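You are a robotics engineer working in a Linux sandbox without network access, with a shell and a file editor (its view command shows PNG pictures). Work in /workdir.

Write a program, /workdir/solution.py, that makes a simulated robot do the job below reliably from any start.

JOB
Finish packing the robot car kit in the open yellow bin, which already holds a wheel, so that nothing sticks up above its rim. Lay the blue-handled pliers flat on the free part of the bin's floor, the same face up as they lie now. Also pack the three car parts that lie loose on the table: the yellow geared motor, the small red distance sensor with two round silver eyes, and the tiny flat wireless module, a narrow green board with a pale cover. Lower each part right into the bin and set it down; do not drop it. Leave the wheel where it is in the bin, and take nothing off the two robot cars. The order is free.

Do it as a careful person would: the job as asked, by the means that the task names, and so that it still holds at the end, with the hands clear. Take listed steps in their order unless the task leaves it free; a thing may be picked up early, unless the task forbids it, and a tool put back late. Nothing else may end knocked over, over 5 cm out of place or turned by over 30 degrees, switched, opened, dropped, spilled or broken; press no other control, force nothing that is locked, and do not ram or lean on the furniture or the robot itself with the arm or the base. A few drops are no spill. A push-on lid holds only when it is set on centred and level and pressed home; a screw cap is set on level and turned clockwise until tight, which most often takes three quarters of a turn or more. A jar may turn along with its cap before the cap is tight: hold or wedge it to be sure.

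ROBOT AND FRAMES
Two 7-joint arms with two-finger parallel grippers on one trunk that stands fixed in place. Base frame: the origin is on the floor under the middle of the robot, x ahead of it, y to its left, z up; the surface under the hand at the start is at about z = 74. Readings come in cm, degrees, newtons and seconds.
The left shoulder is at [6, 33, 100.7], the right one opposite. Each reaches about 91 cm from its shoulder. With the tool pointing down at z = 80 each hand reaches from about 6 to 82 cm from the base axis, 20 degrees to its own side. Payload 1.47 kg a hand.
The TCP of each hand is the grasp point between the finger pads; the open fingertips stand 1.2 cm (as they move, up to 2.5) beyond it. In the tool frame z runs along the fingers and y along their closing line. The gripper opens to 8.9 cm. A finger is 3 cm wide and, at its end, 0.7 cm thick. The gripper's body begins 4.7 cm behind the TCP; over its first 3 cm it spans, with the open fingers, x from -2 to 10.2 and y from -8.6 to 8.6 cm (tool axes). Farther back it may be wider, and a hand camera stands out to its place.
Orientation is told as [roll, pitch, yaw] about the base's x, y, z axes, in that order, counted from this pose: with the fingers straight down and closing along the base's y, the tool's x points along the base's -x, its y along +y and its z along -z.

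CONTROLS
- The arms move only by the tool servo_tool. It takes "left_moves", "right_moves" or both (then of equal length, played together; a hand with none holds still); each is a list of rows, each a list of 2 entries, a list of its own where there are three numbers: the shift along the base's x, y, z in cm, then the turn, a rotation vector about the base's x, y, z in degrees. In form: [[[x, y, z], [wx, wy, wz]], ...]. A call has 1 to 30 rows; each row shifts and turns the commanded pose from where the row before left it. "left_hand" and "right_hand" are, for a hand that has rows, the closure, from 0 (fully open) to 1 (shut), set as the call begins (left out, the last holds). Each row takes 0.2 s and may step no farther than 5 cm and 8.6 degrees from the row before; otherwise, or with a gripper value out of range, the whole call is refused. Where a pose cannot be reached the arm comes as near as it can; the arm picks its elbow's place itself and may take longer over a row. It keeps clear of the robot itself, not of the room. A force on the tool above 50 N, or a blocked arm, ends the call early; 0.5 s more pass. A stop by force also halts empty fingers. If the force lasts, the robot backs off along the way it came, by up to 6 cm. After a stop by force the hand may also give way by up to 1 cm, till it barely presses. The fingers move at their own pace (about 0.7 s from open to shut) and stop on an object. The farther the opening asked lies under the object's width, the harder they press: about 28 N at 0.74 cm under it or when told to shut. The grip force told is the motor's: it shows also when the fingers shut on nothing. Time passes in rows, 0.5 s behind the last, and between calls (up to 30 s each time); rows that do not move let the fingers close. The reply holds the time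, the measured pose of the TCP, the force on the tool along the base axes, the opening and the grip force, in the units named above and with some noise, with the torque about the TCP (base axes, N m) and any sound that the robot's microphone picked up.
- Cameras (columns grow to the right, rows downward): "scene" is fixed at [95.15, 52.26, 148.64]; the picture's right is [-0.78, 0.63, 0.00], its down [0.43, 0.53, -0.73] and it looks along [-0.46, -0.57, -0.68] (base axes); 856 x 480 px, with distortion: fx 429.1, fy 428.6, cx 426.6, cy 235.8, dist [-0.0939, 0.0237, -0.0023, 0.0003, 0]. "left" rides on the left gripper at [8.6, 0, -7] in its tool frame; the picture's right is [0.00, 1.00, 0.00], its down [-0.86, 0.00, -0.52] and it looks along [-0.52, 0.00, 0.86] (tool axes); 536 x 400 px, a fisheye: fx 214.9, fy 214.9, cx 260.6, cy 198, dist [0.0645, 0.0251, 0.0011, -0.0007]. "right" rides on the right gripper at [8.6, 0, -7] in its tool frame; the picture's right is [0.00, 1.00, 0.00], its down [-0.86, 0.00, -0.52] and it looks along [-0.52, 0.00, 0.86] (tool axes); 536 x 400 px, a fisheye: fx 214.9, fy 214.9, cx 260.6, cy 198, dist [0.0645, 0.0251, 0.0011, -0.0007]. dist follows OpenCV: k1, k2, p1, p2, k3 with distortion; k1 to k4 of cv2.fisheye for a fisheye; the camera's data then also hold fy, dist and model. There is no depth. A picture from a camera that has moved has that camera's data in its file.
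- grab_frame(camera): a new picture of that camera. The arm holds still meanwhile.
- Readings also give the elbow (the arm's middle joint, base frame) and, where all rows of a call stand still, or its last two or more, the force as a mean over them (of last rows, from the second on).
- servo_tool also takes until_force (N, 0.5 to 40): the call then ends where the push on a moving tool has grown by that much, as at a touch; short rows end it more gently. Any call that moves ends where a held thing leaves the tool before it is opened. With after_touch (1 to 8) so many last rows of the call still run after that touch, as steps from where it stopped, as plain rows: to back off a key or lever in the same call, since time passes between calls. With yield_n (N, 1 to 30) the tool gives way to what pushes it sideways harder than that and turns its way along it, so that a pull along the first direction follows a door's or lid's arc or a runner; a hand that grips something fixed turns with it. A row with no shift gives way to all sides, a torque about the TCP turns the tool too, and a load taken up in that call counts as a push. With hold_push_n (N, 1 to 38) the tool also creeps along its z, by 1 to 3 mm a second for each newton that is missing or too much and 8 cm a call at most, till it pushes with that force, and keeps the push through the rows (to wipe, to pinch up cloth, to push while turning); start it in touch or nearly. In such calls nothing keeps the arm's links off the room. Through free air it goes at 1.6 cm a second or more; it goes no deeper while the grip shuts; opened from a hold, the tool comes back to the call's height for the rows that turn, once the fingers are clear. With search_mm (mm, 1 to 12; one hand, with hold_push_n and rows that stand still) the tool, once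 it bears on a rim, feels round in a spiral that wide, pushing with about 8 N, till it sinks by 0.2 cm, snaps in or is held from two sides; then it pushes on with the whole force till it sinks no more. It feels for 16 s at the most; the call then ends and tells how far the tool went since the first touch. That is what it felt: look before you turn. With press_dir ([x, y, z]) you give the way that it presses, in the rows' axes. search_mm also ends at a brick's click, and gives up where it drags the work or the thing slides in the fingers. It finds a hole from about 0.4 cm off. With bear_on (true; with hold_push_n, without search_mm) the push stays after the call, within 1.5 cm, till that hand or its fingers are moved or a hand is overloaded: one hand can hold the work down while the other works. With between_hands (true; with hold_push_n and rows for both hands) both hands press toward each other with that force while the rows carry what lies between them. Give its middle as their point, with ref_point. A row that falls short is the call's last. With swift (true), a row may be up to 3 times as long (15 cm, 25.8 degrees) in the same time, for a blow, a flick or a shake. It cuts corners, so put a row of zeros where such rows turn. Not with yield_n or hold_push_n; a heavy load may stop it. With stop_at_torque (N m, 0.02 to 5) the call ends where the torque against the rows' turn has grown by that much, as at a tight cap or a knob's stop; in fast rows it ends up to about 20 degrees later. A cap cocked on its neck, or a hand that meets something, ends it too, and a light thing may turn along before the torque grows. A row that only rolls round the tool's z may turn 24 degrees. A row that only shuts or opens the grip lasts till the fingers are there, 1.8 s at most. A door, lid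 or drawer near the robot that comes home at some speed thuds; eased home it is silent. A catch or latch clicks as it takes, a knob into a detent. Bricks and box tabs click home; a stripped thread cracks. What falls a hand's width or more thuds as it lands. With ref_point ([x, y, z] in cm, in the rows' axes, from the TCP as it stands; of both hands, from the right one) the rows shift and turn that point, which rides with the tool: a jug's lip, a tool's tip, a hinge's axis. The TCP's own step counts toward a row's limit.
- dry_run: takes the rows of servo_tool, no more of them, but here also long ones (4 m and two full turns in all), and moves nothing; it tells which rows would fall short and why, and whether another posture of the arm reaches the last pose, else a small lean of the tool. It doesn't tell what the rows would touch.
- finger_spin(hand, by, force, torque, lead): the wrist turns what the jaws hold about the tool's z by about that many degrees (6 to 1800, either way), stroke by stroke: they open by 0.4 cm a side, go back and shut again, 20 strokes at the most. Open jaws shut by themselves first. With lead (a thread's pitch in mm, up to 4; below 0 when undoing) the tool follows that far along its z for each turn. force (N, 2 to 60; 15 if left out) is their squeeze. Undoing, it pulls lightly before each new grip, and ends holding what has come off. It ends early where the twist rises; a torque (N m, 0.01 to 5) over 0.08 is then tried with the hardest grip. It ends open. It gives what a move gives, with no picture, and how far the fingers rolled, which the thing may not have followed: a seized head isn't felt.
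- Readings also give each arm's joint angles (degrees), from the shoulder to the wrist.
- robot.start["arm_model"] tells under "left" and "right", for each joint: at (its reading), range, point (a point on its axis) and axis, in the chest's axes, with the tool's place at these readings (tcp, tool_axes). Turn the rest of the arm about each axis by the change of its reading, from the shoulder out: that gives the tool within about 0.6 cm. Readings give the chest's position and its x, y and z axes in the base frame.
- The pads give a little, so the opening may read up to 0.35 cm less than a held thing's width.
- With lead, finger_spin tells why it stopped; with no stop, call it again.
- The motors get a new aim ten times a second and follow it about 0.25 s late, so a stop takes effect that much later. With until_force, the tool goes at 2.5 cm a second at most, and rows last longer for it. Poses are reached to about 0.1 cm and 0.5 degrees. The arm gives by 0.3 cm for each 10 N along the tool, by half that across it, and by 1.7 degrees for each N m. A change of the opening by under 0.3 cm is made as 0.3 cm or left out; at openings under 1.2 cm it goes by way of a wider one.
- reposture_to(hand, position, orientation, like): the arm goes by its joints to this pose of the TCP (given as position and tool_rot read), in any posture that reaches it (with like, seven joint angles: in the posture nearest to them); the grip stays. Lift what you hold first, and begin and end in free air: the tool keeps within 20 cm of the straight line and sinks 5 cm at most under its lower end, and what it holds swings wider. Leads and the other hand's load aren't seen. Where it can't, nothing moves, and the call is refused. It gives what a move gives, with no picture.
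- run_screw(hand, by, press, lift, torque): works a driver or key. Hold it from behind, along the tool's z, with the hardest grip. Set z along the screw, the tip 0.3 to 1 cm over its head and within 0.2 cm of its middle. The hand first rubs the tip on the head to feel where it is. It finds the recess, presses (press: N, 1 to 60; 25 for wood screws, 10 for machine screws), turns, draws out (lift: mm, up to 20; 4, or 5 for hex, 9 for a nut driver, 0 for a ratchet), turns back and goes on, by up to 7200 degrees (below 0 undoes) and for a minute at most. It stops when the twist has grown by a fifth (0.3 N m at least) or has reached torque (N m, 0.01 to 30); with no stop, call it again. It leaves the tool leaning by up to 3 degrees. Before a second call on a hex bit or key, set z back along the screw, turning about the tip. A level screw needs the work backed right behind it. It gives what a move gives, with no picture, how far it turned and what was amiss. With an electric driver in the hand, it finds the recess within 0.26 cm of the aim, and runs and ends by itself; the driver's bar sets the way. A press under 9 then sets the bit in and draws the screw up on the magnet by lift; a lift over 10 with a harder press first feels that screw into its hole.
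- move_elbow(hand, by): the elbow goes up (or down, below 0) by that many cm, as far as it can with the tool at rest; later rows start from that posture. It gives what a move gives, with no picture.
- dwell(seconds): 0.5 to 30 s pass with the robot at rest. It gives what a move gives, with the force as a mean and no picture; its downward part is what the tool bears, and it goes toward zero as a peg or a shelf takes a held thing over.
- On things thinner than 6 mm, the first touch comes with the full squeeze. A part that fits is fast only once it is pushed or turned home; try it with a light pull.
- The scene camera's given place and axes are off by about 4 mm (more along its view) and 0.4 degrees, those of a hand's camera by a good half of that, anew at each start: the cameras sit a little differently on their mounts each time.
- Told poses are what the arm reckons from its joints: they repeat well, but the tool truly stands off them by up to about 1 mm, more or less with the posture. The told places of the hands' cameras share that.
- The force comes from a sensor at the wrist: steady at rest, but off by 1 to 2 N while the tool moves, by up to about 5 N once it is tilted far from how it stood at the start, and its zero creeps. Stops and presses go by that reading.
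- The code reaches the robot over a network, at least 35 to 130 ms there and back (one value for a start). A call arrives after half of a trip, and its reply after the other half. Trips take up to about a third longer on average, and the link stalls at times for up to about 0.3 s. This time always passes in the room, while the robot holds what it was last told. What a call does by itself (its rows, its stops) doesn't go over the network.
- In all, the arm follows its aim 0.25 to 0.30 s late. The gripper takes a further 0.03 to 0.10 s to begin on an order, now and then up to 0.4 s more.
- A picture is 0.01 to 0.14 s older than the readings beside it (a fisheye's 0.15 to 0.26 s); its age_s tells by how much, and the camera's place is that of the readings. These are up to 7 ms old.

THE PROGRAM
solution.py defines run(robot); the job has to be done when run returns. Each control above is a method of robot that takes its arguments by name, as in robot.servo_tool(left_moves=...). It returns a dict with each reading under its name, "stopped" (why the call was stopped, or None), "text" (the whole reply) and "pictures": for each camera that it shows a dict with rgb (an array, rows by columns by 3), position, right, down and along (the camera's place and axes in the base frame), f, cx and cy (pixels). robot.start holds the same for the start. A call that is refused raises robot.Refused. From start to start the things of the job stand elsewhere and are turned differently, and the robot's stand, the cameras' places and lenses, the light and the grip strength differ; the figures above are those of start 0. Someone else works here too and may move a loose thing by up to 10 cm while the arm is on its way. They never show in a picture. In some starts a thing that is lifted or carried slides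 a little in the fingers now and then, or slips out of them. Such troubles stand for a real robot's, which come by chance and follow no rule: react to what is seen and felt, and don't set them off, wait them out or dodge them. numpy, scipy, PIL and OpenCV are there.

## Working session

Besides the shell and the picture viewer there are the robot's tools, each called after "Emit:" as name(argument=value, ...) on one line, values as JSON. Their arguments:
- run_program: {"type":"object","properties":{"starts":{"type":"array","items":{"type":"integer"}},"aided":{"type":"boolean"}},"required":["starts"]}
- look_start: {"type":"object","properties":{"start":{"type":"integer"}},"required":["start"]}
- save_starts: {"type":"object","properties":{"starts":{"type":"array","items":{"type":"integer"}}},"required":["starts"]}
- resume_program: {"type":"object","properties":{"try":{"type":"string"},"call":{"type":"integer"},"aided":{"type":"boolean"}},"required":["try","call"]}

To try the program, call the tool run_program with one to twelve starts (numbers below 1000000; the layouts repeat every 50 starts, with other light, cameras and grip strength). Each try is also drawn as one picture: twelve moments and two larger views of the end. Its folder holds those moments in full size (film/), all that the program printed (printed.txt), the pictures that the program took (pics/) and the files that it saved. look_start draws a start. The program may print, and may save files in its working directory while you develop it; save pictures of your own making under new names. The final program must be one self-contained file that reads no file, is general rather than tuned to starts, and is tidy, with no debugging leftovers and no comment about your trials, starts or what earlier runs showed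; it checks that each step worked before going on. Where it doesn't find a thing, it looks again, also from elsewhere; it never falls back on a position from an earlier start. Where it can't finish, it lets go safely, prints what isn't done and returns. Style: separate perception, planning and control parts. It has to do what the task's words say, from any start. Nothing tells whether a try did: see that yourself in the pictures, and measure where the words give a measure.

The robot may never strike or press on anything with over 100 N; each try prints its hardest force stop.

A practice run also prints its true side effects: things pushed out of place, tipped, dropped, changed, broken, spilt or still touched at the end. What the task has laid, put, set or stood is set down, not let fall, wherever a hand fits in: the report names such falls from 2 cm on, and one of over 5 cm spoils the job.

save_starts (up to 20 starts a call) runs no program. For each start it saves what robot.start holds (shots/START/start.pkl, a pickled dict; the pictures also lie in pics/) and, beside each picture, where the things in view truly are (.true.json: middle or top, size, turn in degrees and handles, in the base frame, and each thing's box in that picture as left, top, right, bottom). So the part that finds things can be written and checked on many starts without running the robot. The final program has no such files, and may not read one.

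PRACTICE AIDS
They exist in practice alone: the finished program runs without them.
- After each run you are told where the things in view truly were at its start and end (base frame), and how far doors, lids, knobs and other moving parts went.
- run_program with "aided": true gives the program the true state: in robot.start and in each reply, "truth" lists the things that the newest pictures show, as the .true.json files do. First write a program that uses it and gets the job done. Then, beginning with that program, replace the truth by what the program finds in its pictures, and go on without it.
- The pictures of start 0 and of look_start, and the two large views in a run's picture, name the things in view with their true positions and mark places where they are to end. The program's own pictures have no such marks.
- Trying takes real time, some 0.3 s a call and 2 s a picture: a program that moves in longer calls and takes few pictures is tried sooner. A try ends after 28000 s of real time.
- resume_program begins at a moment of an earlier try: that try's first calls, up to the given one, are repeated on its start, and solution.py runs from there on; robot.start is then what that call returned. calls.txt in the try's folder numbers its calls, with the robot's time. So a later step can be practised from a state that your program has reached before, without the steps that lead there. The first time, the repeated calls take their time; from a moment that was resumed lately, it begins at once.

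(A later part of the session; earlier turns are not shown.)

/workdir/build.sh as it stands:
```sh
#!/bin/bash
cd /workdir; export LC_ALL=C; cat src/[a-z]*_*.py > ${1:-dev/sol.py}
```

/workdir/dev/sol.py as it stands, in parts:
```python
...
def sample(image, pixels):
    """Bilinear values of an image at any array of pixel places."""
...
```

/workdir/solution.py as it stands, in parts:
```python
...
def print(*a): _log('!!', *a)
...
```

Emit:
run_program(starts=[1090,1140,1097,1087,1078])

```text
start 1090: the program ran to its end; ended at 1941 s after 1398 calls; force stops 0; side effects: none; picture: runs/076_start1090/film.png
truly, at the start (base frame, cm): pliers middle [50.1, 9.8, 74.8], turned -149.0 degrees; parts bin top [31.0, 15.0, 74.4], turned 0.0 degrees; wireless module middle [81.6, 16.1, 74.3], turned 103.0 degrees; parts bin middle [31.0, 15.0, 80.2], turned 0.0 degrees; geared motor middle [36.5, -25.3, 75.1], turned 125.0 degrees; distance sensor middle [64.5, 12.3, 74.9], turned -13.0 degrees; empty tape core middle [48.5, -10.5, 74.9], turned -90.0 degrees; insulating tape middle [54.0, -4.0, 74.9], turned -90.0 degrees; tester plunger middle [52.5, -17.3, 75.9], slid to -0.0 (shut 0.0, open 0.8); battery tester middle [52.5, -21.5, 75.3], turned -90.0 degrees; spare wheel middle [34.4, 20.5, 75.6], turned -90.0 degrees; jumper wire middle [77.1, -7.5, 86.1]; jumper wire middle [77.5, -7.8, 85.4]
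truly, at the end (base frame, cm): pliers middle [28.9, 13.7, 75.2], turned 85.0 degrees; parts bin top [31.0, 15.0, 74.4], turned 0.0 degrees; wireless module middle [32.1, 7.0, 74.7], turned -87.0 degrees; parts bin middle [31.0, 15.0, 80.2], turned 0.0 degrees; geared motor middle [34.4, 6.8, 75.8], turned 87.0 degrees; distance sensor middle [34.9, 10.9, 75.3], turned -5.0 degrees; sponge middle [38.5, -59.0, 75.6]; cross screwdriver middle [47.5, 48.0, 75.5], turned -78.0 degrees; alkaline battery middle [50.5, -45.4, 75.1], turned 0.0 degrees; rechargeable battery middle [50.5, -40.0, 75.1], turned 0.0 degrees; alkaline battery middle [51.1, -42.7, 75.1], turned 0.0 degrees; blue battery tray middle [50.5, -40.0, 75.1], turned -90.0 degrees; rechargeable battery middle [51.1, -37.3, 75.1], turned 0.0 degrees; spare wheel middle [34.4, 20.5, 75.6], turned -90.0 degrees; rechargeable battery middle [50.5, -34.6, 75.1], turned 0.0 degrees; marker pen middle [48.0, 31.0, 74.9], turned -70.0 degrees
truly, parts that move: tester plunger slides from 0 (shut) to 8 (open) mm: -0 at the start, -0 to -0 on the way, -0 at the end; test wheel turns from 0 (shut) to 360 (open) degrees: -0 at the start, -0 to -0 on the way, -0 at the end; voltage dial turns from 0 (shut) to 270 (open) degrees: 0 at the start, 0 to 0 on the way, 0 at the end; supply switch turns from -12 (shut) to 12 (open) degrees: -12 at the start, -12 to -12 on the way, -12 at the end; station switch turns from -12 (shut) to 12 (open) degrees: -12 at the start, -12 to -12 on the way, -12 at the end; temperature dial turns from 0 (shut) to 270 (open) degrees: 0 at the start, 0 to 0 on the way, 0 at the end; upload button slides from 0 (shut) to 1 (open) mm: -0 at the start, -0 to -0 on the way, -0 at the end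; drive wheel turns from 0 (shut) to 360 (open) degrees: -0 at the start, -0 to -0 on the way, -0 at the end

start 1140: the program ran to its end; ended at 1037 s after 695 calls; force stops 0; side effects: none; picture: runs/076_start1140/film.png
truly, at the start (base frame, cm): pliers middle [50.1, 9.8, 74.8], turned -149.0 degrees; parts bin top [31.0, 15.0, 74.4], turned 0.0 degrees; wireless module middle [81.6, 16.1, 74.3], turned 103.0 degrees; parts bin middle [31.0, 15.0, 80.2], turned 0.0 degrees; geared motor middle [36.5, -25.3, 75.1], turned 125.0 degrees; distance sensor middle [64.5, 12.3, 74.9], turned -13.0 degrees; spare wheel middle [34.4, 20.5, 75.6], turned -90.0 degrees; empty tape core middle [48.5, -10.5, 74.9], turned -90.0 degrees; marker pen middle [48.0, 31.0, 74.9], turned -70.0 degrees; insulating tape middle [54.0, -4.0, 74.9], turned -90.0 degrees; tester plunger middle [52.5, -17.3, 75.9], slid to -0.0 (shut 0.0, open 0.8); battery tester middle [52.5, -21.5, 75.3], turned -90.0 degrees; cross screwdriver middle [47.5, 48.0, 75.5], turned -78.0 degrees
truly, at the end (base frame, cm): pliers middle [27.1, 13.1, 75.2], turned -85.0 degrees; parts bin top [31.0, 15.0, 74.4], turned 0.0 degrees; wireless module middle [33.1, 7.1, 74.7], turned 75.0 degrees; parts bin middle [31.0, 15.0, 80.2], turned 0.0 degrees; geared motor middle [34.1, 14.4, 75.5], turned 90.0 degrees; distance sensor middle [34.6, 10.9, 75.3], turned -4.0 degrees; sponge middle [38.5, -59.0, 75.6]; cross screwdriver middle [47.5, 48.0, 75.5], turned -78.0 degrees; alkaline battery middle [50.5, -45.4, 75.1], turned 0.0 degrees; rechargeable battery middle [50.5, -40.0, 75.1], turned 0.0 degrees; alkaline battery middle [51.1, -42.7, 75.1], turned 0.0 degrees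; blue battery tray middle [50.5, -40.0, 75.1], turned -90.0 degrees; rechargeable battery middle [51.1, -37.3, 75.1], turned 0.0 degrees; spare wheel middle [34.4, 20.5, 75.6], turned -90.0 degrees; rechargeable battery middle [50.5, -34.6, 75.1], turned 0.0 degrees; marker pen middle [48.0, 31.0, 74.9], turned -70.0 degrees
truly, parts that move: tester plunger slides from 0 (shut) to 8 (open) mm: -0 at the start, -0 to -0 on the way, -0 at the end; test wheel turns from 0 (shut) to 360 (open) degrees: -0 at the start, -0 to -0 on the way, -0 at the end; voltage dial turns from 0 (shut) to 270 (open) degrees: 0 at the start, 0 to 0 on the way, 0 at the end; supply switch turns from -12 (shut) to 12 (open) degrees: -12 at the start, -12 to -12 on the way, -12 at the end; station switch turns from -12 (shut) to 12 (open) degrees: -12 at the start, -12 to -12 on the way, -12 at the end; temperature dial turns from 0 (shut) to 270 (open) degrees: 0 at the start, 0 to 0 on the way, 0 at the end; upload button slides from 0 (shut) to 1 (open) mm: -0 at the start, -0 to -0 on the way, -0 at the end; drive wheel turns from 0 (shut) to 360 (open) degrees: -0 at the start, -0 to -0 on the way, -0 at the end

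start 1097: the program ran to its end; ended at 2831 s after 1781 calls; force stops 0; side effects: none; picture: runs/076_start1097/film.png
truly, at the start (base frame, cm): pliers middle [57.7, 13.3, 74.8], turned -2.0 degrees; parts bin top [36.0, 10.0, 74.4], turned 0.0 degrees; wireless module middle [87.3, 18.6, 74.3], turned -76.0 degrees; parts bin middle [36.0, 10.0, 80.2], turned 0.0 degrees; geared motor middle [36.9, -15.9, 75.1], turned -96.0 degrees; distance sensor middle [72.2, 8.3, 74.9], turned -46.0 degrees; spare wheel middle [39.4, 15.5, 75.6], turned -90.0 degrees; marker pen middle [53.0, 26.0, 74.9], turned -70.0 degrees; empty tape core middle [53.5, -15.5, 74.9], turned -90.0 degrees
truly, at the end (base frame, cm): pliers middle [32.4, 8.5, 75.2], turned -86.0 degrees; parts bin top [36.0, 10.0, 74.4], turned 0.0 degrees; wireless module middle [37.9, 1.7, 74.7], turned 128.0 degrees; parts bin middle [36.0, 10.0, 80.2], turned 0.0 degrees; geared motor middle [39.1, 9.0, 75.5], turned -90.0 degrees; distance sensor middle [39.6, 5.8, 75.3], turned -4.0 degrees; sponge middle [43.5, -64.0, 75.6]; cross screwdriver middle [52.5, 43.0, 75.5], turned -78.0 degrees; rechargeable battery middle [55.5, -45.0, 75.1], turned 0.0 degrees; rechargeable battery middle [55.5, -39.6, 75.1], turned 0.0 degrees; alkaline battery middle [55.5, -50.4, 75.1], turned 0.0 degrees; rechargeable battery middle [56.1, -42.3, 75.1], turned 0.0 degrees; blue battery tray middle [55.5, -45.0, 75.1], turned -90.0 degrees; alkaline battery middle [56.1, -47.7, 75.1], turned 0.0 degrees
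truly, parts that move: kitchen scale tare button slides from 0 (shut) to 2 (open) mm: -0 at the start, -0 to -0 on the way, -0 at the end; tester plunger slides from 0 (shut) to 8 (open) mm: -0 at the start, -0 to -0 on the way, -0 at the end; test wheel turns from 0 (shut) to 360 (open) degrees: -0 at the start, -0 to -0 on the way, -0 at the end; voltage dial turns from 0 (shut) to 270 (open) degrees: 0 at the start, 0 to 0 on the way, 0 at the end; supply switch turns from -12 (shut) to 12 (open) degrees: -12 at the start, -12 to -12 on the way, -12 at the end; upload button slides from 0 (shut) to 1 (open) mm: -0 at the start, -0 to -0 on the way, -0 at the end; caster wheel turns from 0 (shut) to 360 (open) degrees: 2.8 at the start, 2.8 to 2.9 on the way, 2.9 at the end; drive wheel turns from 0 (shut) to 360 (open) degrees: -0 at the start, -0 to -0 on the way, -0 at the end

start 1087: the program ran to its end; ended at 1072 s after 624 calls; force stops 0; side effects: none; picture: runs/076_start1087/film.png
truly, at the start (base frame, cm): pliers middle [55.9, 9.6, 74.8], turned -85.0 degrees; parts bin top [31.0, -5.0, 74.4], turned 0.0 degrees; wireless module middle [84.8, 4.0, 74.3], turned 28.0 degrees; parts bin middle [31.0, -5.0, 80.2], turned 0.0 degrees; geared motor middle [45.8, -22.5, 75.1], turned -58.0 degrees; distance sensor middle [64.9, -23.4, 74.9], turned 157.0 degrees; spare wheel middle [34.4, 0.5, 75.6], turned -90.0 degrees; marker pen middle [48.0, 11.0, 74.9], turned -70.0 degrees; cross screwdriver middle [47.5, 28.0, 75.5], turned -78.0 degrees; empty tape core middle [48.5, -30.5, 74.9], turned -90.0 degrees; insulating tape middle [54.0, -24.0, 74.9], turned -90.0 degrees
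truly, at the end (base frame, cm): pliers middle [27.4, -6.5, 75.2], turned -86.0 degrees; parts bin top [31.0, -5.0, 74.4], turned 0.0 degrees; wireless module middle [33.1, -13.0, 74.7], turned -41.0 degrees; parts bin middle [31.0, -5.0, 80.2], turned 0.0 degrees; geared motor middle [34.0, -5.5, 75.5], turned -92.0 degrees; distance sensor middle [33.5, -9.5, 75.3], turned -2.0 degrees; rechargeable battery middle [50.5, -54.6, 75.1], turned 0.0 degrees; tester plunger middle [52.5, -37.3, 75.9], slid to -0.0 (shut 0.0, open 0.8); cross screwdriver middle [47.5, 28.0, 75.5], turned -78.0 degrees; battery tester middle [52.5, -41.5, 75.3], turned -90.0 degrees; empty tape core middle [48.5, -30.5, 74.9], turned -90.0 degrees; grey recycling tray middle [52.5, 44.0, 75.1], turned -90.0 degrees; rechargeable battery middle [51.1, -57.3, 75.1], turned 0.0 degrees; rechargeable battery middle [50.5, -60.0, 75.1], turned 0.0 degrees; blue battery tray middle [50.5, -60.0, 75.1], turned -90.0 degrees
truly, parts that move: tester plunger slides from 0 (shut) to 8 (open) mm: -0 at the start, -0 to -0 on the way, -0 at the end; kitchen scale tare button slides from 0 (shut) to 2 (open) mm: -0 at the start, -0 to -0 on the way, -0 at the end; test wheel turns from 0 (shut) to 360 (open) degrees: -0 at the start, -0 to -0 on the way, -0 at the end; upload button slides from 0 (shut) to 1 (open) mm: -0 at the start, -0 to -0 on the way, -0 at the end; caster fork turns from 0 (shut) to 360 (open) degrees: -0.3 at the start, -0.3 to 5.1 on the way, 5.1 at the end; caster wheel turns from 0 (shut) to 360 (open) degrees: 2.8 at the start, 2.8 to 9.1 on the way, 9.1 at the end; drive wheel turns from 0 (shut) to 360 (open) degrees: -0 at the start, -0 to -0 on the way, -0 at the end

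start 1078: the program ran to its end; ended at 1237 s after 855 calls; force stops 0; side effects: none; picture: runs/076_start1078/film.png
truly, at the start (base frame, cm): pliers middle [50.8, 11.9, 74.8], turned -20.0 degrees; parts bin top [31.0, 15.0, 74.4], turned 0.0 degrees; wireless module middle [81.0, 13.6, 74.3], turned -91.0 degrees; parts bin middle [31.0, 15.0, 80.2], turned 0.0 degrees; geared motor middle [28.2, -22.1, 75.1], turned 11.0 degrees; distance sensor middle [64.0, 11.7, 74.9], turned 145.0 degrees; spare wheel middle [34.4, 20.5, 75.6], turned -90.0 degrees; empty tape core middle [48.5, -10.5, 74.9], turned -90.0 degrees; marker pen middle [48.0, 31.0, 74.9], turned -70.0 degrees; tester plunger middle [52.5, -17.3, 75.9], slid to -0.0 (shut 0.0, open 0.8); insulating tape middle [54.0, -4.0, 74.9], turned -90.0 degrees; battery tester middle [52.5, -21.5, 75.3], turned -90.0 degrees; cross screwdriver middle [47.5, 48.0, 75.5], turned -78.0 degrees
truly, at the end (base frame, cm): pliers middle [27.3, 13.4, 75.2], turned -86.0 degrees; parts bin top [31.0, 15.0, 74.4], turned 0.0 degrees; wireless module middle [33.0, 6.8, 74.7], turned 75.0 degrees; parts bin middle [31.0, 15.0, 80.2], turned 0.0 degrees; geared motor middle [34.3, 14.2, 75.5], turned 88.0 degrees; distance sensor middle [34.6, 10.7, 75.3], turned -174.0 degrees; sponge middle [38.5, -59.0, 75.6]; cross screwdriver middle [47.5, 48.0, 75.5], turned -78.0 degrees; alkaline battery middle [50.5, -45.4, 75.1], turned 0.0 degrees; rechargeable battery middle [50.5, -40.0, 75.1], turned 0.0 degrees; alkaline battery middle [51.1, -42.7, 75.1], turned 0.0 degrees; blue battery tray middle [50.5, -40.0, 75.1], turned -90.0 degrees; rechargeable battery middle [51.1, -37.3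, 75.1], turned 0.0 degrees; spare wheel middle [34.4, 20.6, 75.6], turned -90.0 degrees; rechargeable battery middle [50.5, -34.6, 75.1], turned 0.0 degrees; marker pen middle [48.0, 31.0, 74.9], turned -70.0 degrees
truly, parts that move: tester plunger slides from 0 (shut) to 8 (open) mm: -0 at the start, -0 to -0 on the way, -0 at the end; test wheel turns from 0 (shut) to 360 (open) degrees: -0 at the start, -0 to -0 on the way, -0 at the end; voltage dial turns from 0 (shut) to 270 (open) degrees: 0 at the start, 0 to 0 on the way, 0 at the end; supply switch turns from -12 (shut) to 12 (open) degrees: -12 at the start, -12 to -12 on the way, -12 at the end; station switch turns from -12 (shut) to 12 (open) degrees: -12 at the start, -12 to -12 on the way, -12 at the end; temperature dial turns from 0 (shut) to 270 (open) degrees: 0 at the start, 0 to 0 on the way, 0 at the end; caster fork turns from 0 (shut) to 360 (open) degrees: -0.3 at the start, -3.5 to 2.7 on the way, -3.1 at the end; caster wheel turns from 0 (shut) to 360 (open) degrees: 2.8 at the start, -25.3 to 7.7 on the way, 7.7 at the end
```

```bash
cd /workdir; for s in 1090 1097; do echo == $s; grep "!!\|search\|plan_rake\|setback\|comb\|rake" runs/076_start$s/log.txt | cut -c1-170; done; for s in 1090 1140 1097 1087 1078; do tail -n 1 runs/076_start$s/printed.txt; done
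```

```text
== 1090
[195|127] search_edges True #33
[195|127] search #12-33 0.67 [81.91 16.19]
[415|215] plan_rake  at [50.89  1.  ]
[450|227] !! RAKE l u-3 tilt -13 Pull [-1, 40, 9, 8.0, 11, 6] from [81.9 16.2] to [75.  10.4]
[517|348] !! car moved max 0.9 end 0.3
[572|382] search #54-59 0.57 [81.48 15.99]
[680|439] search #71-73 0.91 [50.9   9.54]
[710|454] plan_rake  at [50.46  0.79]
[746|466] !! RAKE l u-3 tilt -12 Pull [-1, 20, 15, 8.0, 11, 6] from [81.5 16. ] to [67.4 10.9]
[824|611] !! car moved max 0.3 end 0.3
[996|729] search_edges True #105
[996|729] search #80-105 0.70 [81.41 16.14]
[1114|787] search #117-119 0.92 [50.92  9.81]
[1144|802] plan_rake  at [50.39  0.95]
[1177|814] !! RAKE l u-3 tilt -22 Pull [1, 15, 18, 8.0, 11, 6] from [81.4 16.1] to [64.  11.5]
[1260|972] !! car moved max 0.3 end 0.3
[1434|1090] search_edges True #151
[1434|1090] search #126-151 0.68 [79.93 15.75]
[1554|1148] search #163-165 0.91 [50.91  9.69]
[1584|1163] plan_rake  at [48.92  0.56]
[1618|1175] !! RAKE l u-3 tilt -3 Sweep [-1, 30, 15, -1, 6.2, 60, 7, 6] from [79.9 15.7] to [65.5 19.4]
[1675|1273] !! car moved max 0.3 end 0.3
[1706|1292] search #172-174 0.80 [71.91 22.92]
[1812|1345] search #184-186 0.92 [51.    9.83]
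[1941|1398] !! Everything is packed.
== 1097
[274|159] search_edges True #39
[274|159] search #12-39 0.56 [87.55 18.34]
[488|237] plan_rake  at [51.58  8.3 ]
[557|255] !! LAID READY left 1.92 61 -10 0.00 [67.3   5.26]
[652|302] search #65-67 0.92 [67.38  5.18]
[684|317] plan_rake  at [51.58  8.3 ]
[738|329] !! RAKE l u-3 tilt 52 Pull [-1, -10, 15, 8.0, 13, 6] from [87.5 18.3] to [72.8 20.9]
[830|481] !! car moved max 0.0 end 0.0
[1102|644] search_edges True #108
[1102|644] search #74-108 0.62 [87.33 18.5 ]
[1211|691] search #118-120 0.92 [67.51  3.44]
[1241|706] plan_rake  at [51.35  8.46]
[1308|724] !! LAID READY left -2.0 55 5 0.00 [65.75  6.73]
[1390|771] search #134-136 0.93 [65.86  6.65]
[1420|786] plan_rake  at [51.35  8.46]
[1468|798] !! RAKE l u-5 tilt 45 Pull [1, 5, 12, 8.0, 12, 6] from [87.3 18.5] to [75.4 17.5]
[1549|934] !! car moved max 0.0 end 0.0
[1831|1099] search_edges True #177
[1831|1099] search #143-177 0.54 [87.35 18.56]
[1933|1147] search #187-189 0.93 [65.91  8.32]
[1963|1162] plan_rake  at [51.37  8.51]
[2019|1174] !! RAKE l u-3 tilt 40 Pull [-1, -5, 12, 8.0, 12, 6] from [87.3 18.6] to [75.4 19.6]
[2105|1311] !! car moved max 0.0 end 0.0
[2293|1431] search_edges True #221
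[2293|1431] search #196-221 0.59 [87.34 18.76]
[2402|1479] search #231-233 0.94 [69.1  11.29]
[2432|1494] plan_rake  at [51.37  8.71]
[2479|1506] !! RAKE l u-3 tilt -23 Pull [1, -15, 15, 8.0, 13, 6] from [87.3 18.8] to [72.9 22.6]
[2567|1658] !! car moved max 0.0 end 0.0
[2598|1677] search #240-242 0.85 [76.31 23.7 ]
[2708|1729] search #252-254 0.93 [67.55 11.22]
[2831|1781] !! Everything is packed.
```

View /workdir/runs/076_start1090/film.png

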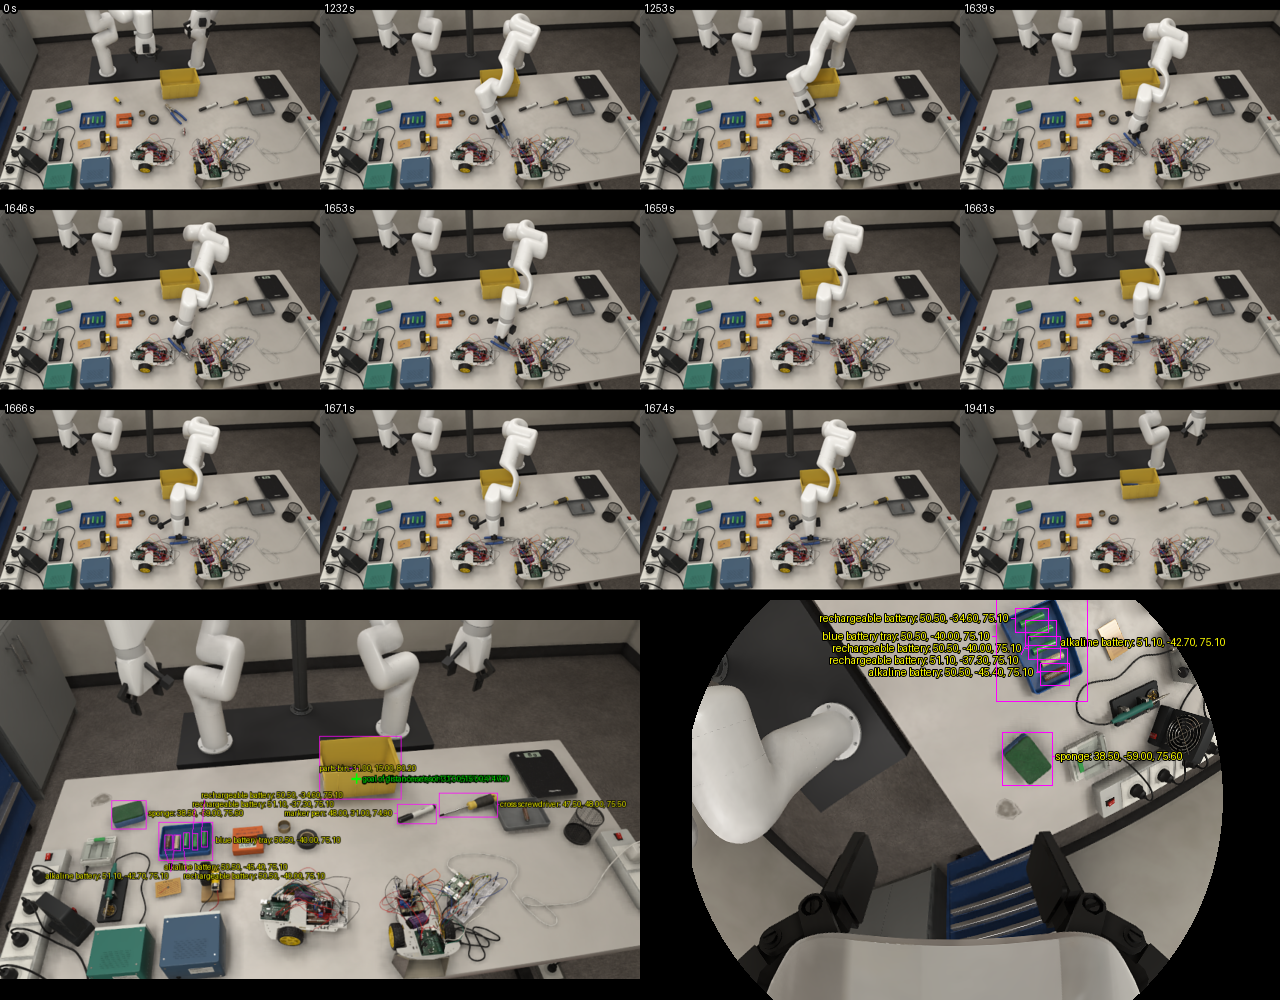

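```bash
cd /workdir; ./build.sh solution.py; cp solution.py bak/final_076.py; wc -l solution.py; sed -n 1,70p solution.py; grep -n -i "truth\|trial\|layout\|debug\|TODO\|open(\|pickle\|seed [0-9]\|earlier\|start [0-9]" solution.py; grep -n "#" solution.py | grep -v "=====" ; grep -n "print(" solution.py; python3 - <<'E'
import ast,collections,re
s=open('/workdir/solution.py').read(); t=ast.parse(s)
defs=set()
for n in ast.walk(t):
    if isinstance(n,(ast.FunctionDef,ast.ClassDef)): defs.add(n.name)
    elif isinstance(n,ast.Assign):
        for x in n.targets:
            for y in ast.walk(x):
                if isinstance(y,ast.Name): defs.add(y.id)
                if isinstance(y,ast.Attribute): defs.add(y.attr)
    elif isinstance(n,(ast.Import,ast.ImportFrom)):
        for a in n.names: defs.add((a.asname or a.name).split('.')[0])
c=collections.Counter(re.findall(r'\w+',s))
print('unused:',[d for d in defs if c[d]<2])
E
```

```text
2502 solution.py
"""Pack the pliers, the geared motor, the distance sensor and the wireless module into the yellow bin.

The hands' cameras survey the table: they find the bin and the things, and map the room that is free. Each thing is
then looked at from close by, pinched, carried over the bin and lowered until it touches the floor. A part that lies
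where no hand fits, such as under a car, is first raked into the open with the pliers.

Parts: geometry (hand, arm, things, bin), perception (camera pictures only), planning (viewpoints, grasps, set-downs,
paths, rake strokes) and control (moves and the job itself). Lengths are in cm, angles in degrees, forces in N.
"""
import contextlib
import functools
import heapq
import itertools
from dataclasses import dataclass, field, replace

import cv2
import numpy as np
from scipy import ndimage
from scipy.optimize import minimize
from scipy.spatial.transform import Rotation

# ======================================================================================================
# Geometry
# ======================================================================================================

TABLE_Z = 74.0
FULL_OPENING = 8.9
WRIST_LENGTH = 28.0
ANY_ANGLE = 181.0
FINGERS_DOWN = np.diag([-1.0, 1.0, -1.0])
UP = np.array([0.0, 0.0, 1.0])


def turn(yaw=0.0, pitch=0.0, roll=0.0):
    return Rotation.from_euler("ZYX", [yaw, pitch, roll], degrees=True).as_matrix()


def tool_axes(yaw, tilt=0.0, lean=0.0):
    """Tool axes as columns. Tilt raises the camera's side, lean turns about the fingers' width."""
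    return turn(yaw, tilt, lean) @ FINGERS_DOWN


def tool_angles(axes):
    """Yaw, tilt and lean of the tool."""
    return Rotation.from_matrix(axes @ FINGERS_DOWN).as_euler("ZYX", degrees=True)


def wrap(angle):
    return (angle + 180.0) % 360.0 - 180.0


def bearing(vector):
    return float(np.degrees(np.arctan2(vector[1], vector[0])))


def heading(angle):
    return turn(angle)[:, 0]


def steps(low, high, spacing):
    return np.linspace(low, high, int(np.ceil(abs(high - low) / spacing - 1e-6)) + 1)


def lattice(*axes):
    return np.stack(np.meshgrid(*axes, indexing="ij"), -1).reshape(-1, len(axes)).astype(float)


def segment(a, b, spacing):
    a, b = np.asarray(a, float), np.asarray(b, float)
    return np.linspace(a, b, len(steps(0, np.linalg.norm(b - a), spacing)))
715:    """The poses of the sightings, in order, without those that lie close to an earlier one."""
843:        return minimize(lambda trial: np.log1p((gaps(trial, thinning) / scale) ** 2).mean(), values,
23:# Geometry
342:# The bin, in a frame on the table under its middle; its low front faces -y.
368:# Perception
1083:# Planning
1781:# Control
1942:                print(f"The {arm.name} hand did not get clear: {setback}")
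2216:                print(f"{kind.name}: it was set down in the bin, but is not to be seen there")
2412:            print(f"{kind.name}: {setback}")
2480:                print(f"{kind.name}: {setback}")
2499:        print(f"Stopped: {setback}")
2502:    print("Not done: " + ", ".join(left) if left else "Everything is packed.")
unused: ['__matmul__', '__call__']
```

```bash
cd /workdir; ls runs | sed 's/.*start//' | sort -n | uniq | awk '$1>1200' | tr '\n' ' '; python3 -c "
import random; r=random.SystemRandom(); 
L=r.sample(range(50),10); print([2000+50*r.randrange(20)+l for l in L], L)"
```

```text
1216 4487 5508 8024 15036 27010 31418 46080 58017 66613 81205 90012 123453 271828 300014 362439 440009 500002 654322 700004 720019 777756 913011 999983 [2732, 2446, 2650, 2878, 2019, 2867, 2153, 2764, 2889, 2581] [32, 46, 0, 28, 19, 17, 3, 14, 39, 31]
```

Emit:
run_program(starts=[2732,2446,2650,2878,2019,2867,2153,2764,2889,2581])

```text
start 2732: the program ran to its end; ended at 409 s after 174 calls; force stops 0; side effects: none; picture: runs/077_start2732/film.png
truly, at the start (base frame, cm): pliers middle [64.9, 11.0, 74.8], turned 4.0 degrees; parts bin top [46.0, 10.0, 74.4], turned 0.0 degrees; wireless module middle [76.6, 30.9, 74.3], turned 22.0 degrees; parts bin middle [46.0, 10.0, 80.2], turned 0.0 degrees; geared motor middle [49.7, -27.6, 75.1], turned -7.0 degrees; distance sensor middle [79.3, 5.3, 74.9], turned 178.0 degrees; spare wheel middle [49.4, 15.5, 75.6], turned -90.0 degrees
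truly, at the end (base frame, cm): pliers middle [42.5, 8.2, 75.2], turned -83.0 degrees; parts bin top [46.0, 10.0, 74.4], turned 0.0 degrees; wireless module middle [49.8, 2.2, 74.7], turned 12.0 degrees; parts bin middle [46.0, 10.0, 80.2], turned 0.0 degrees; geared motor middle [49.3, 9.7, 75.5], turned 90.0 degrees; distance sensor middle [48.0, 5.4, 75.3], turned -123.0 degrees
truly, parts that move: kitchen scale tare button slides from 0 (shut) to 2 (open) mm: -0 at the start, -0 to -0 on the way, -0 at the end; tester plunger slides from 0 (shut) to 8 (open) mm: -0 at the start, -0 to -0 on the way, -0 at the end; test wheel turns from 0 (shut) to 360 (open) degrees: -0 at the start, -0 to -0 on the way, -0 at the end; voltage dial turns from 0 (shut) to 270 (open) degrees: 0 at the start, 0 to 0 on the way, 0 at the end; supply switch turns from -12 (shut) to 12 (open) degrees: -12 at the start, -12 to -12 on the way, -12 at the end; upload button slides from 0 (shut) to 1 (open) mm: -0 at the start, -0 to -0 on the way, -0 at the end; drive wheel turns from 0 (shut) to 360 (open) degrees: -0 at the start, -0 to -0 on the way, -0 at the end; caster wheel turns from 0 (shut) to 360 (open) degrees: 2.8 at the start, 2.8 to 2.8 on the way, 2.8 at the end
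geared motor: the fingers closed to 0.0 cm
Everything is packed.

start 2446: the program ran to its end; ended at 412 s after 182 calls; force stops 0; side effects: none; picture: runs/077_start2446/film.png
truly, at the start (base frame, cm): pliers middle [41.1, -4.4, 74.8], turned 3.0 degrees; parts bin top [36.0, 20.0, 74.4], turned 0.0 degrees; wireless module middle [77.8, 7.4, 74.3], turned -57.0 degrees; parts bin middle [36.0, 20.0, 80.2], turned 0.0 degrees; geared motor middle [33.0, -18.4, 75.1], turned -42.0 degrees; distance sensor middle [65.8, -6.4, 74.9], turned 174.0 degrees; spare wheel middle [39.4, 25.5, 75.6], turned -90.0 degrees; marker pen middle [53.0, 36.0, 74.9], turned -70.0 degrees
truly, at the end (base frame, cm): pliers middle [32.5, 18.3, 75.2], turned -85.0 degrees; parts bin top [36.0, 20.0, 74.4], turned 0.0 degrees; wireless module middle [38.9, 12.3, 74.7], turned -37.0 degrees; parts bin middle [36.0, 20.0, 80.2], turned 0.0 degrees; geared motor middle [39.5, 19.8, 75.5], turned 90.0 degrees; distance sensor middle [38.7, 16.0, 75.3], turned 165.0 degrees; sponge middle [43.5, -54.0, 75.6]; spare wheel middle [39.4, 25.7, 75.6], turned -91.0 degrees; cross screwdriver middle [52.5, 53.0, 75.5], turned -78.0 degrees; marker pen middle [53.0, 36.0, 74.9], turned -70.0 degrees; alkaline battery middle [55.5, -40.4, 75.1], turned 0.0 degrees
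truly, parts that move: tester plunger slides from 0 (shut) to 8 (open) mm: -0 at the start, -0 to -0 on the way, -0 at the end; charger lid turns from 0 (shut) to 105 (open) degrees: -0 at the start, -0 to -0 on the way, -0 at the end; test wheel turns from 0 (shut) to 360 (open) degrees: -0 at the start, -0 to -0 on the way, -0 at the end; voltage dial turns from 0 (shut) to 270 (open) degrees: 0 at the start, 0 to 0 on the way, 0 at the end; station switch turns from -12 (shut) to 12 (open) degrees: -12 at the start, -12 to -12 on the way, -12 at the end; temperature dial turns from 0 (shut) to 270 (open) degrees: 0 at the start, 0 to 0 on the way, 0 at the end; run button slides from 0 (shut) to 2 (open) mm: -0 at the start, -0 to -0 on the way, -0 at the end; drive wheel turns from 0 (shut) to 360 (open) degrees: -0 at the start, -0 to -0 on the way, -0 at the end
geared motor: the fingers closed to 0.0 cm
Everything is packed.

start 2650: the program ran to its end; ended at 344 s after 141 calls; force stops 0; side effects: none; picture: runs/077_start2650/film.png
truly, at the start (base frame, cm): pliers middle [70.7, 2.8, 74.8], turned 136.0 degrees; parts bin top [46.0, 10.0, 74.4], turned 0.0 degrees; wireless module middle [76.0, 24.9, 74.3], turned 48.0 degrees; parts bin middle [46.0, 10.0, 80.2], turned 0.0 degrees; geared motor middle [44.5, -20.7, 75.1], turned -172.0 degrees; distance sensor middle [79.8, -9.9, 74.9], turned 125.0 degrees; spare wheel middle [49.4, 15.5, 75.6], turned -90.0 degrees
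truly, at the end (base frame, cm): pliers middle [44.3, 8.4, 75.2], turned 82.0 degrees; parts bin top [46.0, 10.0, 74.4], turned 0.0 degrees; wireless module middle [49.8, 2.3, 74.7], turned -166.0 degrees; parts bin middle [46.0, 10.0, 80.2], turned 0.0 degrees; geared motor middle [48.8, 9.1, 75.5], turned -139.0 degrees; distance sensor middle [48.0, 3.3, 75.5], turned 2.0 degrees
truly, parts that move: kitchen scale tare button slides from 0 (shut) to 2 (open) mm: -0 at the start, -0 to -0 on the way, -0 at the end; tester plunger slides from 0 (shut) to 8 (open) mm: -0 at the start, -0 to -0 on the way, -0 at the end; test wheel turns from 0 (shut) to 360 (open) degrees: -0 at the start, -0 to -0 on the way, -0 at the end; voltage dial turns from 0 (shut) to 270 (open) degrees: 0 at the start, 0 to 0 on the way, 0 at the end; supply switch turns from -12 (shut) to 12 (open) degrees: -12 at the start, -12 to -12 on the way, -12 at the end; upload button slides from 0 (shut) to 1 (open) mm: -0 at the start, -0 to -0 on the way, -0 at the end; drive wheel turns from 0 (shut) to 360 (open) degrees: -0 at the start, -0 to -0 on the way, -0 at the end
Everything is packed.

start 2878: the program ran to its end; ended at 1167 s after 886 calls; force stops 0; side effects: none; picture: runs/077_start2878/film.png
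truly, at the start (base frame, cm): pliers middle [50.8, 11.9, 74.8], turned -20.0 degrees; parts bin top [31.0, 15.0, 74.4], turned 0.0 degrees; wireless module middle [81.0, 13.6, 74.3], turned -91.0 degrees; parts bin middle [31.0, 15.0, 80.2], turned 0.0 degrees; geared motor middle [28.2, -22.1, 75.1], turned 11.0 degrees; distance sensor middle [64.0, 11.7, 74.9], turned 145.0 degrees; spare wheel middle [34.4, 20.5, 75.6], turned -90.0 degrees; marker pen middle [48.0, 31.0, 74.9], turned -70.0 degrees; empty tape core middle [48.5, -10.5, 74.9], turned -90.0 degrees; tester plunger middle [52.5, -17.3, 75.9], slid to -0.0 (shut 0.0, open 0.8); insulating tape middle [54.0, -4.0, 74.9], turned -90.0 degrees; battery tester middle [52.5, -21.5, 75.3], turned -90.0 degrees; cross screwdriver middle [47.5, 48.0, 75.5], turned -78.0 degrees
truly, at the end (base frame, cm): pliers middle [27.2, 13.1, 75.2], turned -85.0 degrees; parts bin top [31.0, 15.0, 74.4], turned 0.0 degrees; wireless module middle [32.1, 7.0, 74.7], turned 84.0 degrees; parts bin middle [31.0, 15.0, 80.2], turned 0.0 degrees; geared motor middle [34.3, 14.1, 75.5], turned 90.0 degrees; distance sensor middle [34.7, 10.6, 75.3], turned -175.0 degrees; sponge middle [38.5, -59.0, 75.6]; cross screwdriver middle [47.5, 48.0, 75.5], turned -78.0 degrees; alkaline battery middle [50.5, -45.4, 75.1], turned 0.0 degrees; rechargeable battery middle [50.5, -40.0, 75.1], turned 0.0 degrees; alkaline battery middle [51.1, -42.7, 75.1], turned 0.0 degrees; blue battery tray middle [50.5, -40.0, 75.1], turned -90.0 degrees; rechargeable battery middle [51.1, -37.3, 75.1], turned 0.0 degrees; spare wheel middle [34.4, 20.5, 75.6], turned -90.0 degrees; rechargeable battery middle [50.5, -34.6, 75.1], turned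 0.0 degrees; marker pen middle [47.8, 31.1, 74.9], turned -82.0 degrees
truly, parts that move: tester plunger slides from 0 (shut) to 8 (open) mm: -0 at the start, -0 to -0 on the way, -0 at the end; test wheel turns from 0 (shut) to 360 (open) degrees: -0 at the start, -0 to -0 on the way, -0 at the end; voltage dial turns from 0 (shut) to 270 (open) degrees: 0 at the start, 0 to 0 on the way, 0 at the end; supply switch turns from -12 (shut) to 12 (open) degrees: -12 at the start, -12 to -12 on the way, -12 at the end; station switch turns from -12 (shut) to 12 (open) degrees: -12 at the start, -12 to -12 on the way, -12 at the end; temperature dial turns from 0 (shut) to 270 (open) degrees: 0 at the start, 0 to 0 on the way, 0 at the end; run button slides from 0 (shut) to 2 (open) mm: -0 at the start, -0 to -0 on the way, -0 at the end; caster wheel turns from 0 (shut) to 360 (open) degrees: 2.8 at the start, -27.9 to 2.8 on the way, -26.3 at the end
Everything is packed.

start 2019: the program ran to its end; ended at 354 s after 142 calls; force stops 0; side effects: none; picture: runs/077_start2019/film.png
truly, at the start (base frame, cm): pliers middle [58.5, 0.3, 74.8], turned 157.0 degrees; parts bin top [41.0, 5.0, 74.4], turned 0.0 degrees; wireless module middle [71.8, 23.2, 74.3], turned -71.0 degrees; parts bin middle [41.0, 5.0, 80.2], turned 0.0 degrees; geared motor middle [41.4, -40.2, 75.1], turned -106.0 degrees; distance sensor middle [73.5, -6.4, 74.9], turned 36.0 degrees; spare wheel middle [44.4, 10.5, 75.6], turned -90.0 degrees; marker pen middle [58.0, 21.0, 74.9], turned -70.0 degrees; empty tape core middle [58.5, -20.5, 74.9], turned -90.0 degrees; tester plunger middle [62.5, -27.3, 75.9], slid to -0.0 (shut 0.0, open 0.8)
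truly, at the end (base frame, cm): pliers middle [38.9, 4.3, 75.2], turned 85.0 degrees; parts bin top [41.0, 5.0, 74.4], turned 0.0 degrees; wireless module middle [44.3, -3.1, 74.7], turned 21.0 degrees; parts bin middle [41.0, 5.0, 80.2], turned 0.0 degrees; geared motor middle [44.1, 4.4, 75.5], turned -90.0 degrees; distance sensor middle [44.3, 0.5, 75.3], turned -4.0 degrees; kitchen scale tare button middle [37.4, 63.5, 75.9], slid to -0.0 (shut 0.0, open 0.2)
truly, parts that move: tester plunger slides from 0 (shut) to 8 (open) mm: -0 at the start, -0 to -0 on the way, -0 at the end; kitchen scale tare button slides from 0 (shut) to 2 (open) mm: -0 at the start, -0 to -0 on the way, -0 at the end; test wheel turns from 0 (shut) to 360 (open) degrees: -0 at the start, -0 to -0 on the way, -0 at the end; voltage dial turns from 0 (shut) to 270 (open) degrees: 0 at the start, 0 to 0 on the way, 0 at the end; upload button slides from 0 (shut) to 1 (open) mm: -0 at the start, -0 to -0 on the way, -0 at the end; drive wheel turns from 0 (shut) to 360 (open) degrees: -0 at the start, -0 to -0 on the way, -0 at the end; caster fork turns from 0 (shut) to 360 (open) degrees: 0 at the start, 0 to 0 on the way, 0 at the end
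Everything is packed.

start 2867: the program ran to its end; ended at 374 s after 152 calls; force stops 0; side effects: none; picture: runs/077_start2867/film.png
truly, at the start (base frame, cm): pliers middle [70.7, 17.8, 74.8], turned -90.0 degrees; parts bin top [46.0, 15.0, 74.4], turned 0.0 degrees; wireless module middle [82.1, 12.3, 74.3], turned -88.0 degrees; parts bin middle [46.0, 15.0, 80.2], turned 0.0 degrees; geared motor middle [42.4, -2.2, 75.1], turned -125.0 degrees; distance sensor middle [77.1, 16.7, 74.9], turned 76.0 degrees; spare wheel middle [49.4, 20.5, 75.6], turned -90.0 degrees
truly, at the end (base frame, cm): pliers middle [43.8, 13.4, 75.2], turned 85.0 degrees; parts bin top [46.0, 15.0, 74.4], turned 0.0 degrees; wireless module middle [49.2, 7.7, 74.7], turned -70.0 degrees; parts bin middle [46.0, 15.0, 80.2], turned 0.0 degrees; geared motor middle [49.3, 14.4, 75.5], turned 91.0 degrees; distance sensor middle [48.3, 10.4, 75.5], turned -13.0 degrees
truly, parts that move: tester plunger slides from 0 (shut) to 8 (open) mm: -0 at the start, -0 to -0 on the way, -0 at the end; test wheel turns from 0 (shut) to 360 (open) degrees: -0 at the start, -0 to -0 on the way, -0 at the end; voltage dial turns from 0 (shut) to 270 (open) degrees: 0 at the start, 0 to 0 on the way, 0 at the end; supply switch turns from -12 (shut) to 12 (open) degrees: -12 at the start, -12 to -12 on the way, -12 at the end; drive wheel turns from 0 (shut) to 360 (open) degrees: -0 at the start, -0 to -0 on the way, -0 at the end; upload button slides from 0 (shut) to 1 (open) mm: -0 at the start, -0 to -0 on the way, -0 at the end
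Everything is packed.

start 2153: the program ran to its end; ended at 426 s after 180 calls; force stops 0; side effects: none; picture: runs/077_start2153/film.png
truly, at the start (base frame, cm): pliers middle [66.7, 7.3, 74.8], turned -179.0 degrees; parts bin top [46.0, 5.0, 74.4], turned 0.0 degrees; wireless module middle [75.2, 22.2, 74.3], turned -4.0 degrees; parts bin middle [46.0, 5.0, 80.2], turned 0.0 degrees; geared motor middle [57.7, -22.3, 75.1], turned -178.0 degrees; distance sensor middle [83.2, 9.4, 74.9], turned 1.0 degrees; spare wheel middle [49.4, 10.5, 75.6], turned -90.0 degrees
truly, at the end (base frame, cm): pliers middle [42.6, 3.2, 75.2], turned -83.0 degrees; parts bin top [46.0, 5.0, 74.4], turned 0.0 degrees; wireless module middle [49.3, -3.2, 74.7], turned 21.0 degrees; parts bin middle [46.0, 5.0, 80.2], turned 0.0 degrees; geared motor middle [49.4, 3.8, 75.5], turned 138.0 degrees; distance sensor middle [49.3, -1.4, 75.3], turned -8.0 degrees; kitchen scale tare button middle [42.4, 63.5, 75.9], slid to -0.0 (shut 0.0, open 0.2)
truly, parts that move: kitchen scale tare button slides from 0 (shut) to 2 (open) mm: -0 at the start, -0 to -0 on the way, -0 at the end; tester plunger slides from 0 (shut) to 8 (open) mm: -0 at the start, -0 to -0 on the way, -0 at the end; test wheel turns from 0 (shut) to 360 (open) degrees: -0 at the start, -0 to -0 on the way, -0 at the end; voltage dial turns from 0 (shut) to 270 (open) degrees: 0 at the start, 0 to 0 on the way, 0 at the end; upload button slides from 0 (shut) to 1 (open) mm: -0 at the start, -0 to -0 on the way, -0 at the end; drive wheel turns from 0 (shut) to 360 (open) degrees: -0 at the start, -0 to -0 on the way, -0 at the end
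wireless module: the fingers closed to 0.0 cm
Everything is packed.

start 2764: the program ran to its end; ended at 388 s after 157 calls; force stops 0; side effects: none; picture: runs/077_start2764/film.png
truly, at the start (base frame, cm): pliers middle [60.4, 6.3, 74.8], turned 102.0 degrees; parts bin top [46.0, 10.0, 74.4], turned 0.0 degrees; wireless module middle [79.3, 6.7, 74.3], turned -118.0 degrees; parts bin middle [46.0, 10.0, 80.2], turned 0.0 degrees; geared motor middle [57.5, -26.0, 75.1], turned -161.0 degrees; distance sensor middle [78.4, -21.3, 74.9], turned -119.0 degrees; spare wheel middle [49.4, 15.5, 75.6], turned -90.0 degrees; marker pen middle [63.0, 26.0, 74.9], turned -70.0 degrees
truly, at the end (base frame, cm): pliers middle [44.0, 8.1, 75.2], turned 86.0 degrees; parts bin top [46.0, 10.0, 74.4], turned 0.0 degrees; wireless module middle [49.0, 2.4, 74.7], turned 165.0 degrees; parts bin middle [46.0, 10.0, 80.2], turned 0.0 degrees; geared motor middle [49.3, 9.8, 75.5], turned -89.0 degrees; kitchen scale tare button middle [42.4, 68.5, 75.9], slid to -0.0 (shut 0.0, open 0.2)
truly, parts that move: kitchen scale tare button slides from 0 (shut) to 2 (open) mm: -0 at the start, -0 to -0 on the way, -0 at the end; tester plunger slides from 0 (shut) to 8 (open) mm: -0 at the start, -0 to -0 on the way, -0 at the end; test wheel turns from 0 (shut) to 360 (open) degrees: -0 at the start, -0 to -0 on the way, -0 at the end; voltage dial turns from 0 (shut) to 270 (open) degrees: 0 at the start, 0 to 0 on the way, 0 at the end; supply switch turns from -12 (shut) to 12 (open) degrees: -12 at the start, -12 to -12 on the way, -12 at the end; drive wheel turns from 0 (shut) to 360 (open) degrees: -0 at the start, -0 to -0 on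 the way, -0 at the end
Everything is packed.

start 2889: the program ran to its end; ended at 348 s after 142 calls; force stops 0; side effects: none; picture: runs/077_start2889/film.png
truly, at the start (base frame, cm): pliers middle [60.1, 4.7, 74.8], turned -88.0 degrees; parts bin top [41.0, 10.0, 74.4], turned 0.0 degrees; wireless module middle [72.2, 24.7, 74.3], turned 51.0 degrees; parts bin middle [41.0, 10.0, 80.2], turned 0.0 degrees; geared motor middle [50.1, -18.0, 75.1], turned -25.0 degrees; distance sensor middle [74.7, 8.9, 74.9], turned -113.0 degrees; spare wheel middle [44.4, 15.5, 75.6], turned -90.0 degrees; marker pen middle [58.0, 26.0, 74.9], turned -70.0 degrees; empty tape core middle [58.5, -15.5, 74.9], turned -90.0 degrees
truly, at the end (base frame, cm): pliers middle [37.2, 8.2, 75.2], turned -85.0 degrees; parts bin top [41.0, 10.0, 74.4], turned 0.0 degrees; wireless module middle [44.3, 1.8, 74.7], turned -159.0 degrees; parts bin middle [41.0, 10.0, 80.2], turned 0.0 degrees; geared motor middle [44.4, 9.5, 75.5], turned 90.0 degrees; distance sensor middle [42.7, 5.9, 75.3], turned -63.0 degrees; kitchen scale tare button middle [37.4, 68.5, 75.9], slid to -0.0 (shut 0.0, open 0.2); sponge middle [48.5, -64.0, 75.6]
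truly, parts that move: kitchen scale tare button slides from 0 (shut) to 2 (open) mm: -0 at the start, -0 to -0 on the way, -0 at the end; tester plunger slides from 0 (shut) to 8 (open) mm: -0 at the start, -0 to -0 on the way, -0 at the end; test wheel turns from 0 (shut) to 360 (open) degrees: -0 at the start, -0 to -0 on the way, -0 at the end; voltage dial turns from 0 (shut) to 270 (open) degrees: 0 at the start, 0 to 0 on the way, 0 at the end; supply switch turns from -12 (shut) to 12 (open) degrees: -12 at the start, -12 to -12 on the way, -12 at the end; upload button slides from 0 (shut) to 1 (open) mm: -0 at the start, -0 to -0 on the way, -0 at the end; drive wheel turns from 0 (shut) to 360 (open) degrees: -0 at the start, -0 to -0 on the way, -0 at the end; caster wheel turns from 0 (shut) to 360 (open) degrees: 2.8 at the start, 2.8 to 2.8 on the way, 2.8 at the end
Everything is packed.

start 2581: the program ran to its end; ended at 369 s after 151 calls; force stops 0; side effects: none; picture: runs/077_start2581/film.png
truly, at the start (base frame, cm): pliers middle [60.7, 3.1, 74.8], turned 36.0 degrees; parts bin top [41.0, 10.0, 74.4], turned 0.0 degrees; wireless module middle [78.6, 5.3, 74.3], turned 103.0 degrees; parts bin middle [41.0, 10.0, 80.2], turned 0.0 degrees; geared motor middle [41.4, -7.1, 75.1], turned 43.0 degrees; distance sensor middle [72.5, -25.8, 74.9], turned -40.0 degrees; spare wheel middle [44.4, 15.5, 75.6], turned -90.0 degrees; marker pen middle [58.0, 26.0, 74.9], turned -70.0 degrees
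truly, at the end (base frame, cm): pliers middle [39.0, 8.3, 75.2], turned 85.0 degrees; parts bin top [41.0, 10.0, 74.4], turned 0.0 degrees; wireless module middle [44.2, 2.7, 74.7], turned 109.0 degrees; parts bin middle [41.0, 10.0, 80.2], turned 0.0 degrees; geared motor middle [43.7, 9.1, 75.5], turned -138.0 degrees; distance sensor middle [43.6, 4.6, 75.5], turned 54.0 degrees; sponge middle [48.5, -64.0, 75.6]
truly, parts that move: kitchen scale tare button slides from 0 (shut) to 2 (open) mm: -0 at the start, -0 to -0 on the way, -0 at the end; tester plunger slides from 0 (shut) to 8 (open) mm: -0 at the start, -0 to -0 on the way, -0 at the end; test wheel turns from 0 (shut) to 360 (open) degrees: -0 at the start, -0 to -0 on the way, -0 at the end; voltage dial turns from 0 (shut) to 270 (open) degrees: 0 at the start, 0 to 0 on the way, 0 at the end; supply switch turns from -12 (shut) to 12 (open) degrees: -12 at the start, -12 to -12 on the way, -12 at the end; drive wheel turns from 0 (shut) to 360 (open) degrees: -0 at the start, -0 to -0 on the way, -0 at the end
Everything is packed.
```

```bash
cd /workdir; cmp solution.py bak/final_076.py && echo same; ls runs/077_start2764/pics | tail -6; python3 - <<'E'
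import glob,cv2,numpy as np
ims=[]
for d in sorted(glob.glob('/workdir/runs/077_*')):
    f=[p for p in sorted(glob.glob(d+'/pics/*.png'),key=lambda p:int(p.split('/')[-1].split('_')[0])) if 'scene' not in p][-1]
    im=cv2.imread(f); hsv=cv2.cvtColor(im,cv2.COLOR_BGR2HSV)
    m=((hsv[...,0]>15)&(hsv[...,0]<35)&(hsv[...,1]>120)).astype(np.uint8)
    n,l,st,c=cv2.connectedComponentsWithStats(m); k=1+np.argmax(st[1:,4]); x,y,w,h=st[k,:4]
    cx,cy=x+w/2,y+h/2; R=max(w,h)*0.55; z=190/R
    o=cv2.warpAffine(im,np.array([[z,0,190-cx*z],[0,z,190-cy*z]]),(380,380),flags=cv2.INTER_CUBIC)
    cv2.putText(o,d[-4:],(4,18),0,.6,(0,0,255),2); ims.append(o)
while len(ims)%4: ims.append(ims[0]*0)
cv2.imwrite('/workdir/pics/ends.png',np.vstack([np.hstack(ims[i:i+4]) for i in range(0,len(ims),4)]))
E
```

```text
same
161_right.json
161_right.png
171_right.json
171_right.png
183_right.json
183_right.png
```

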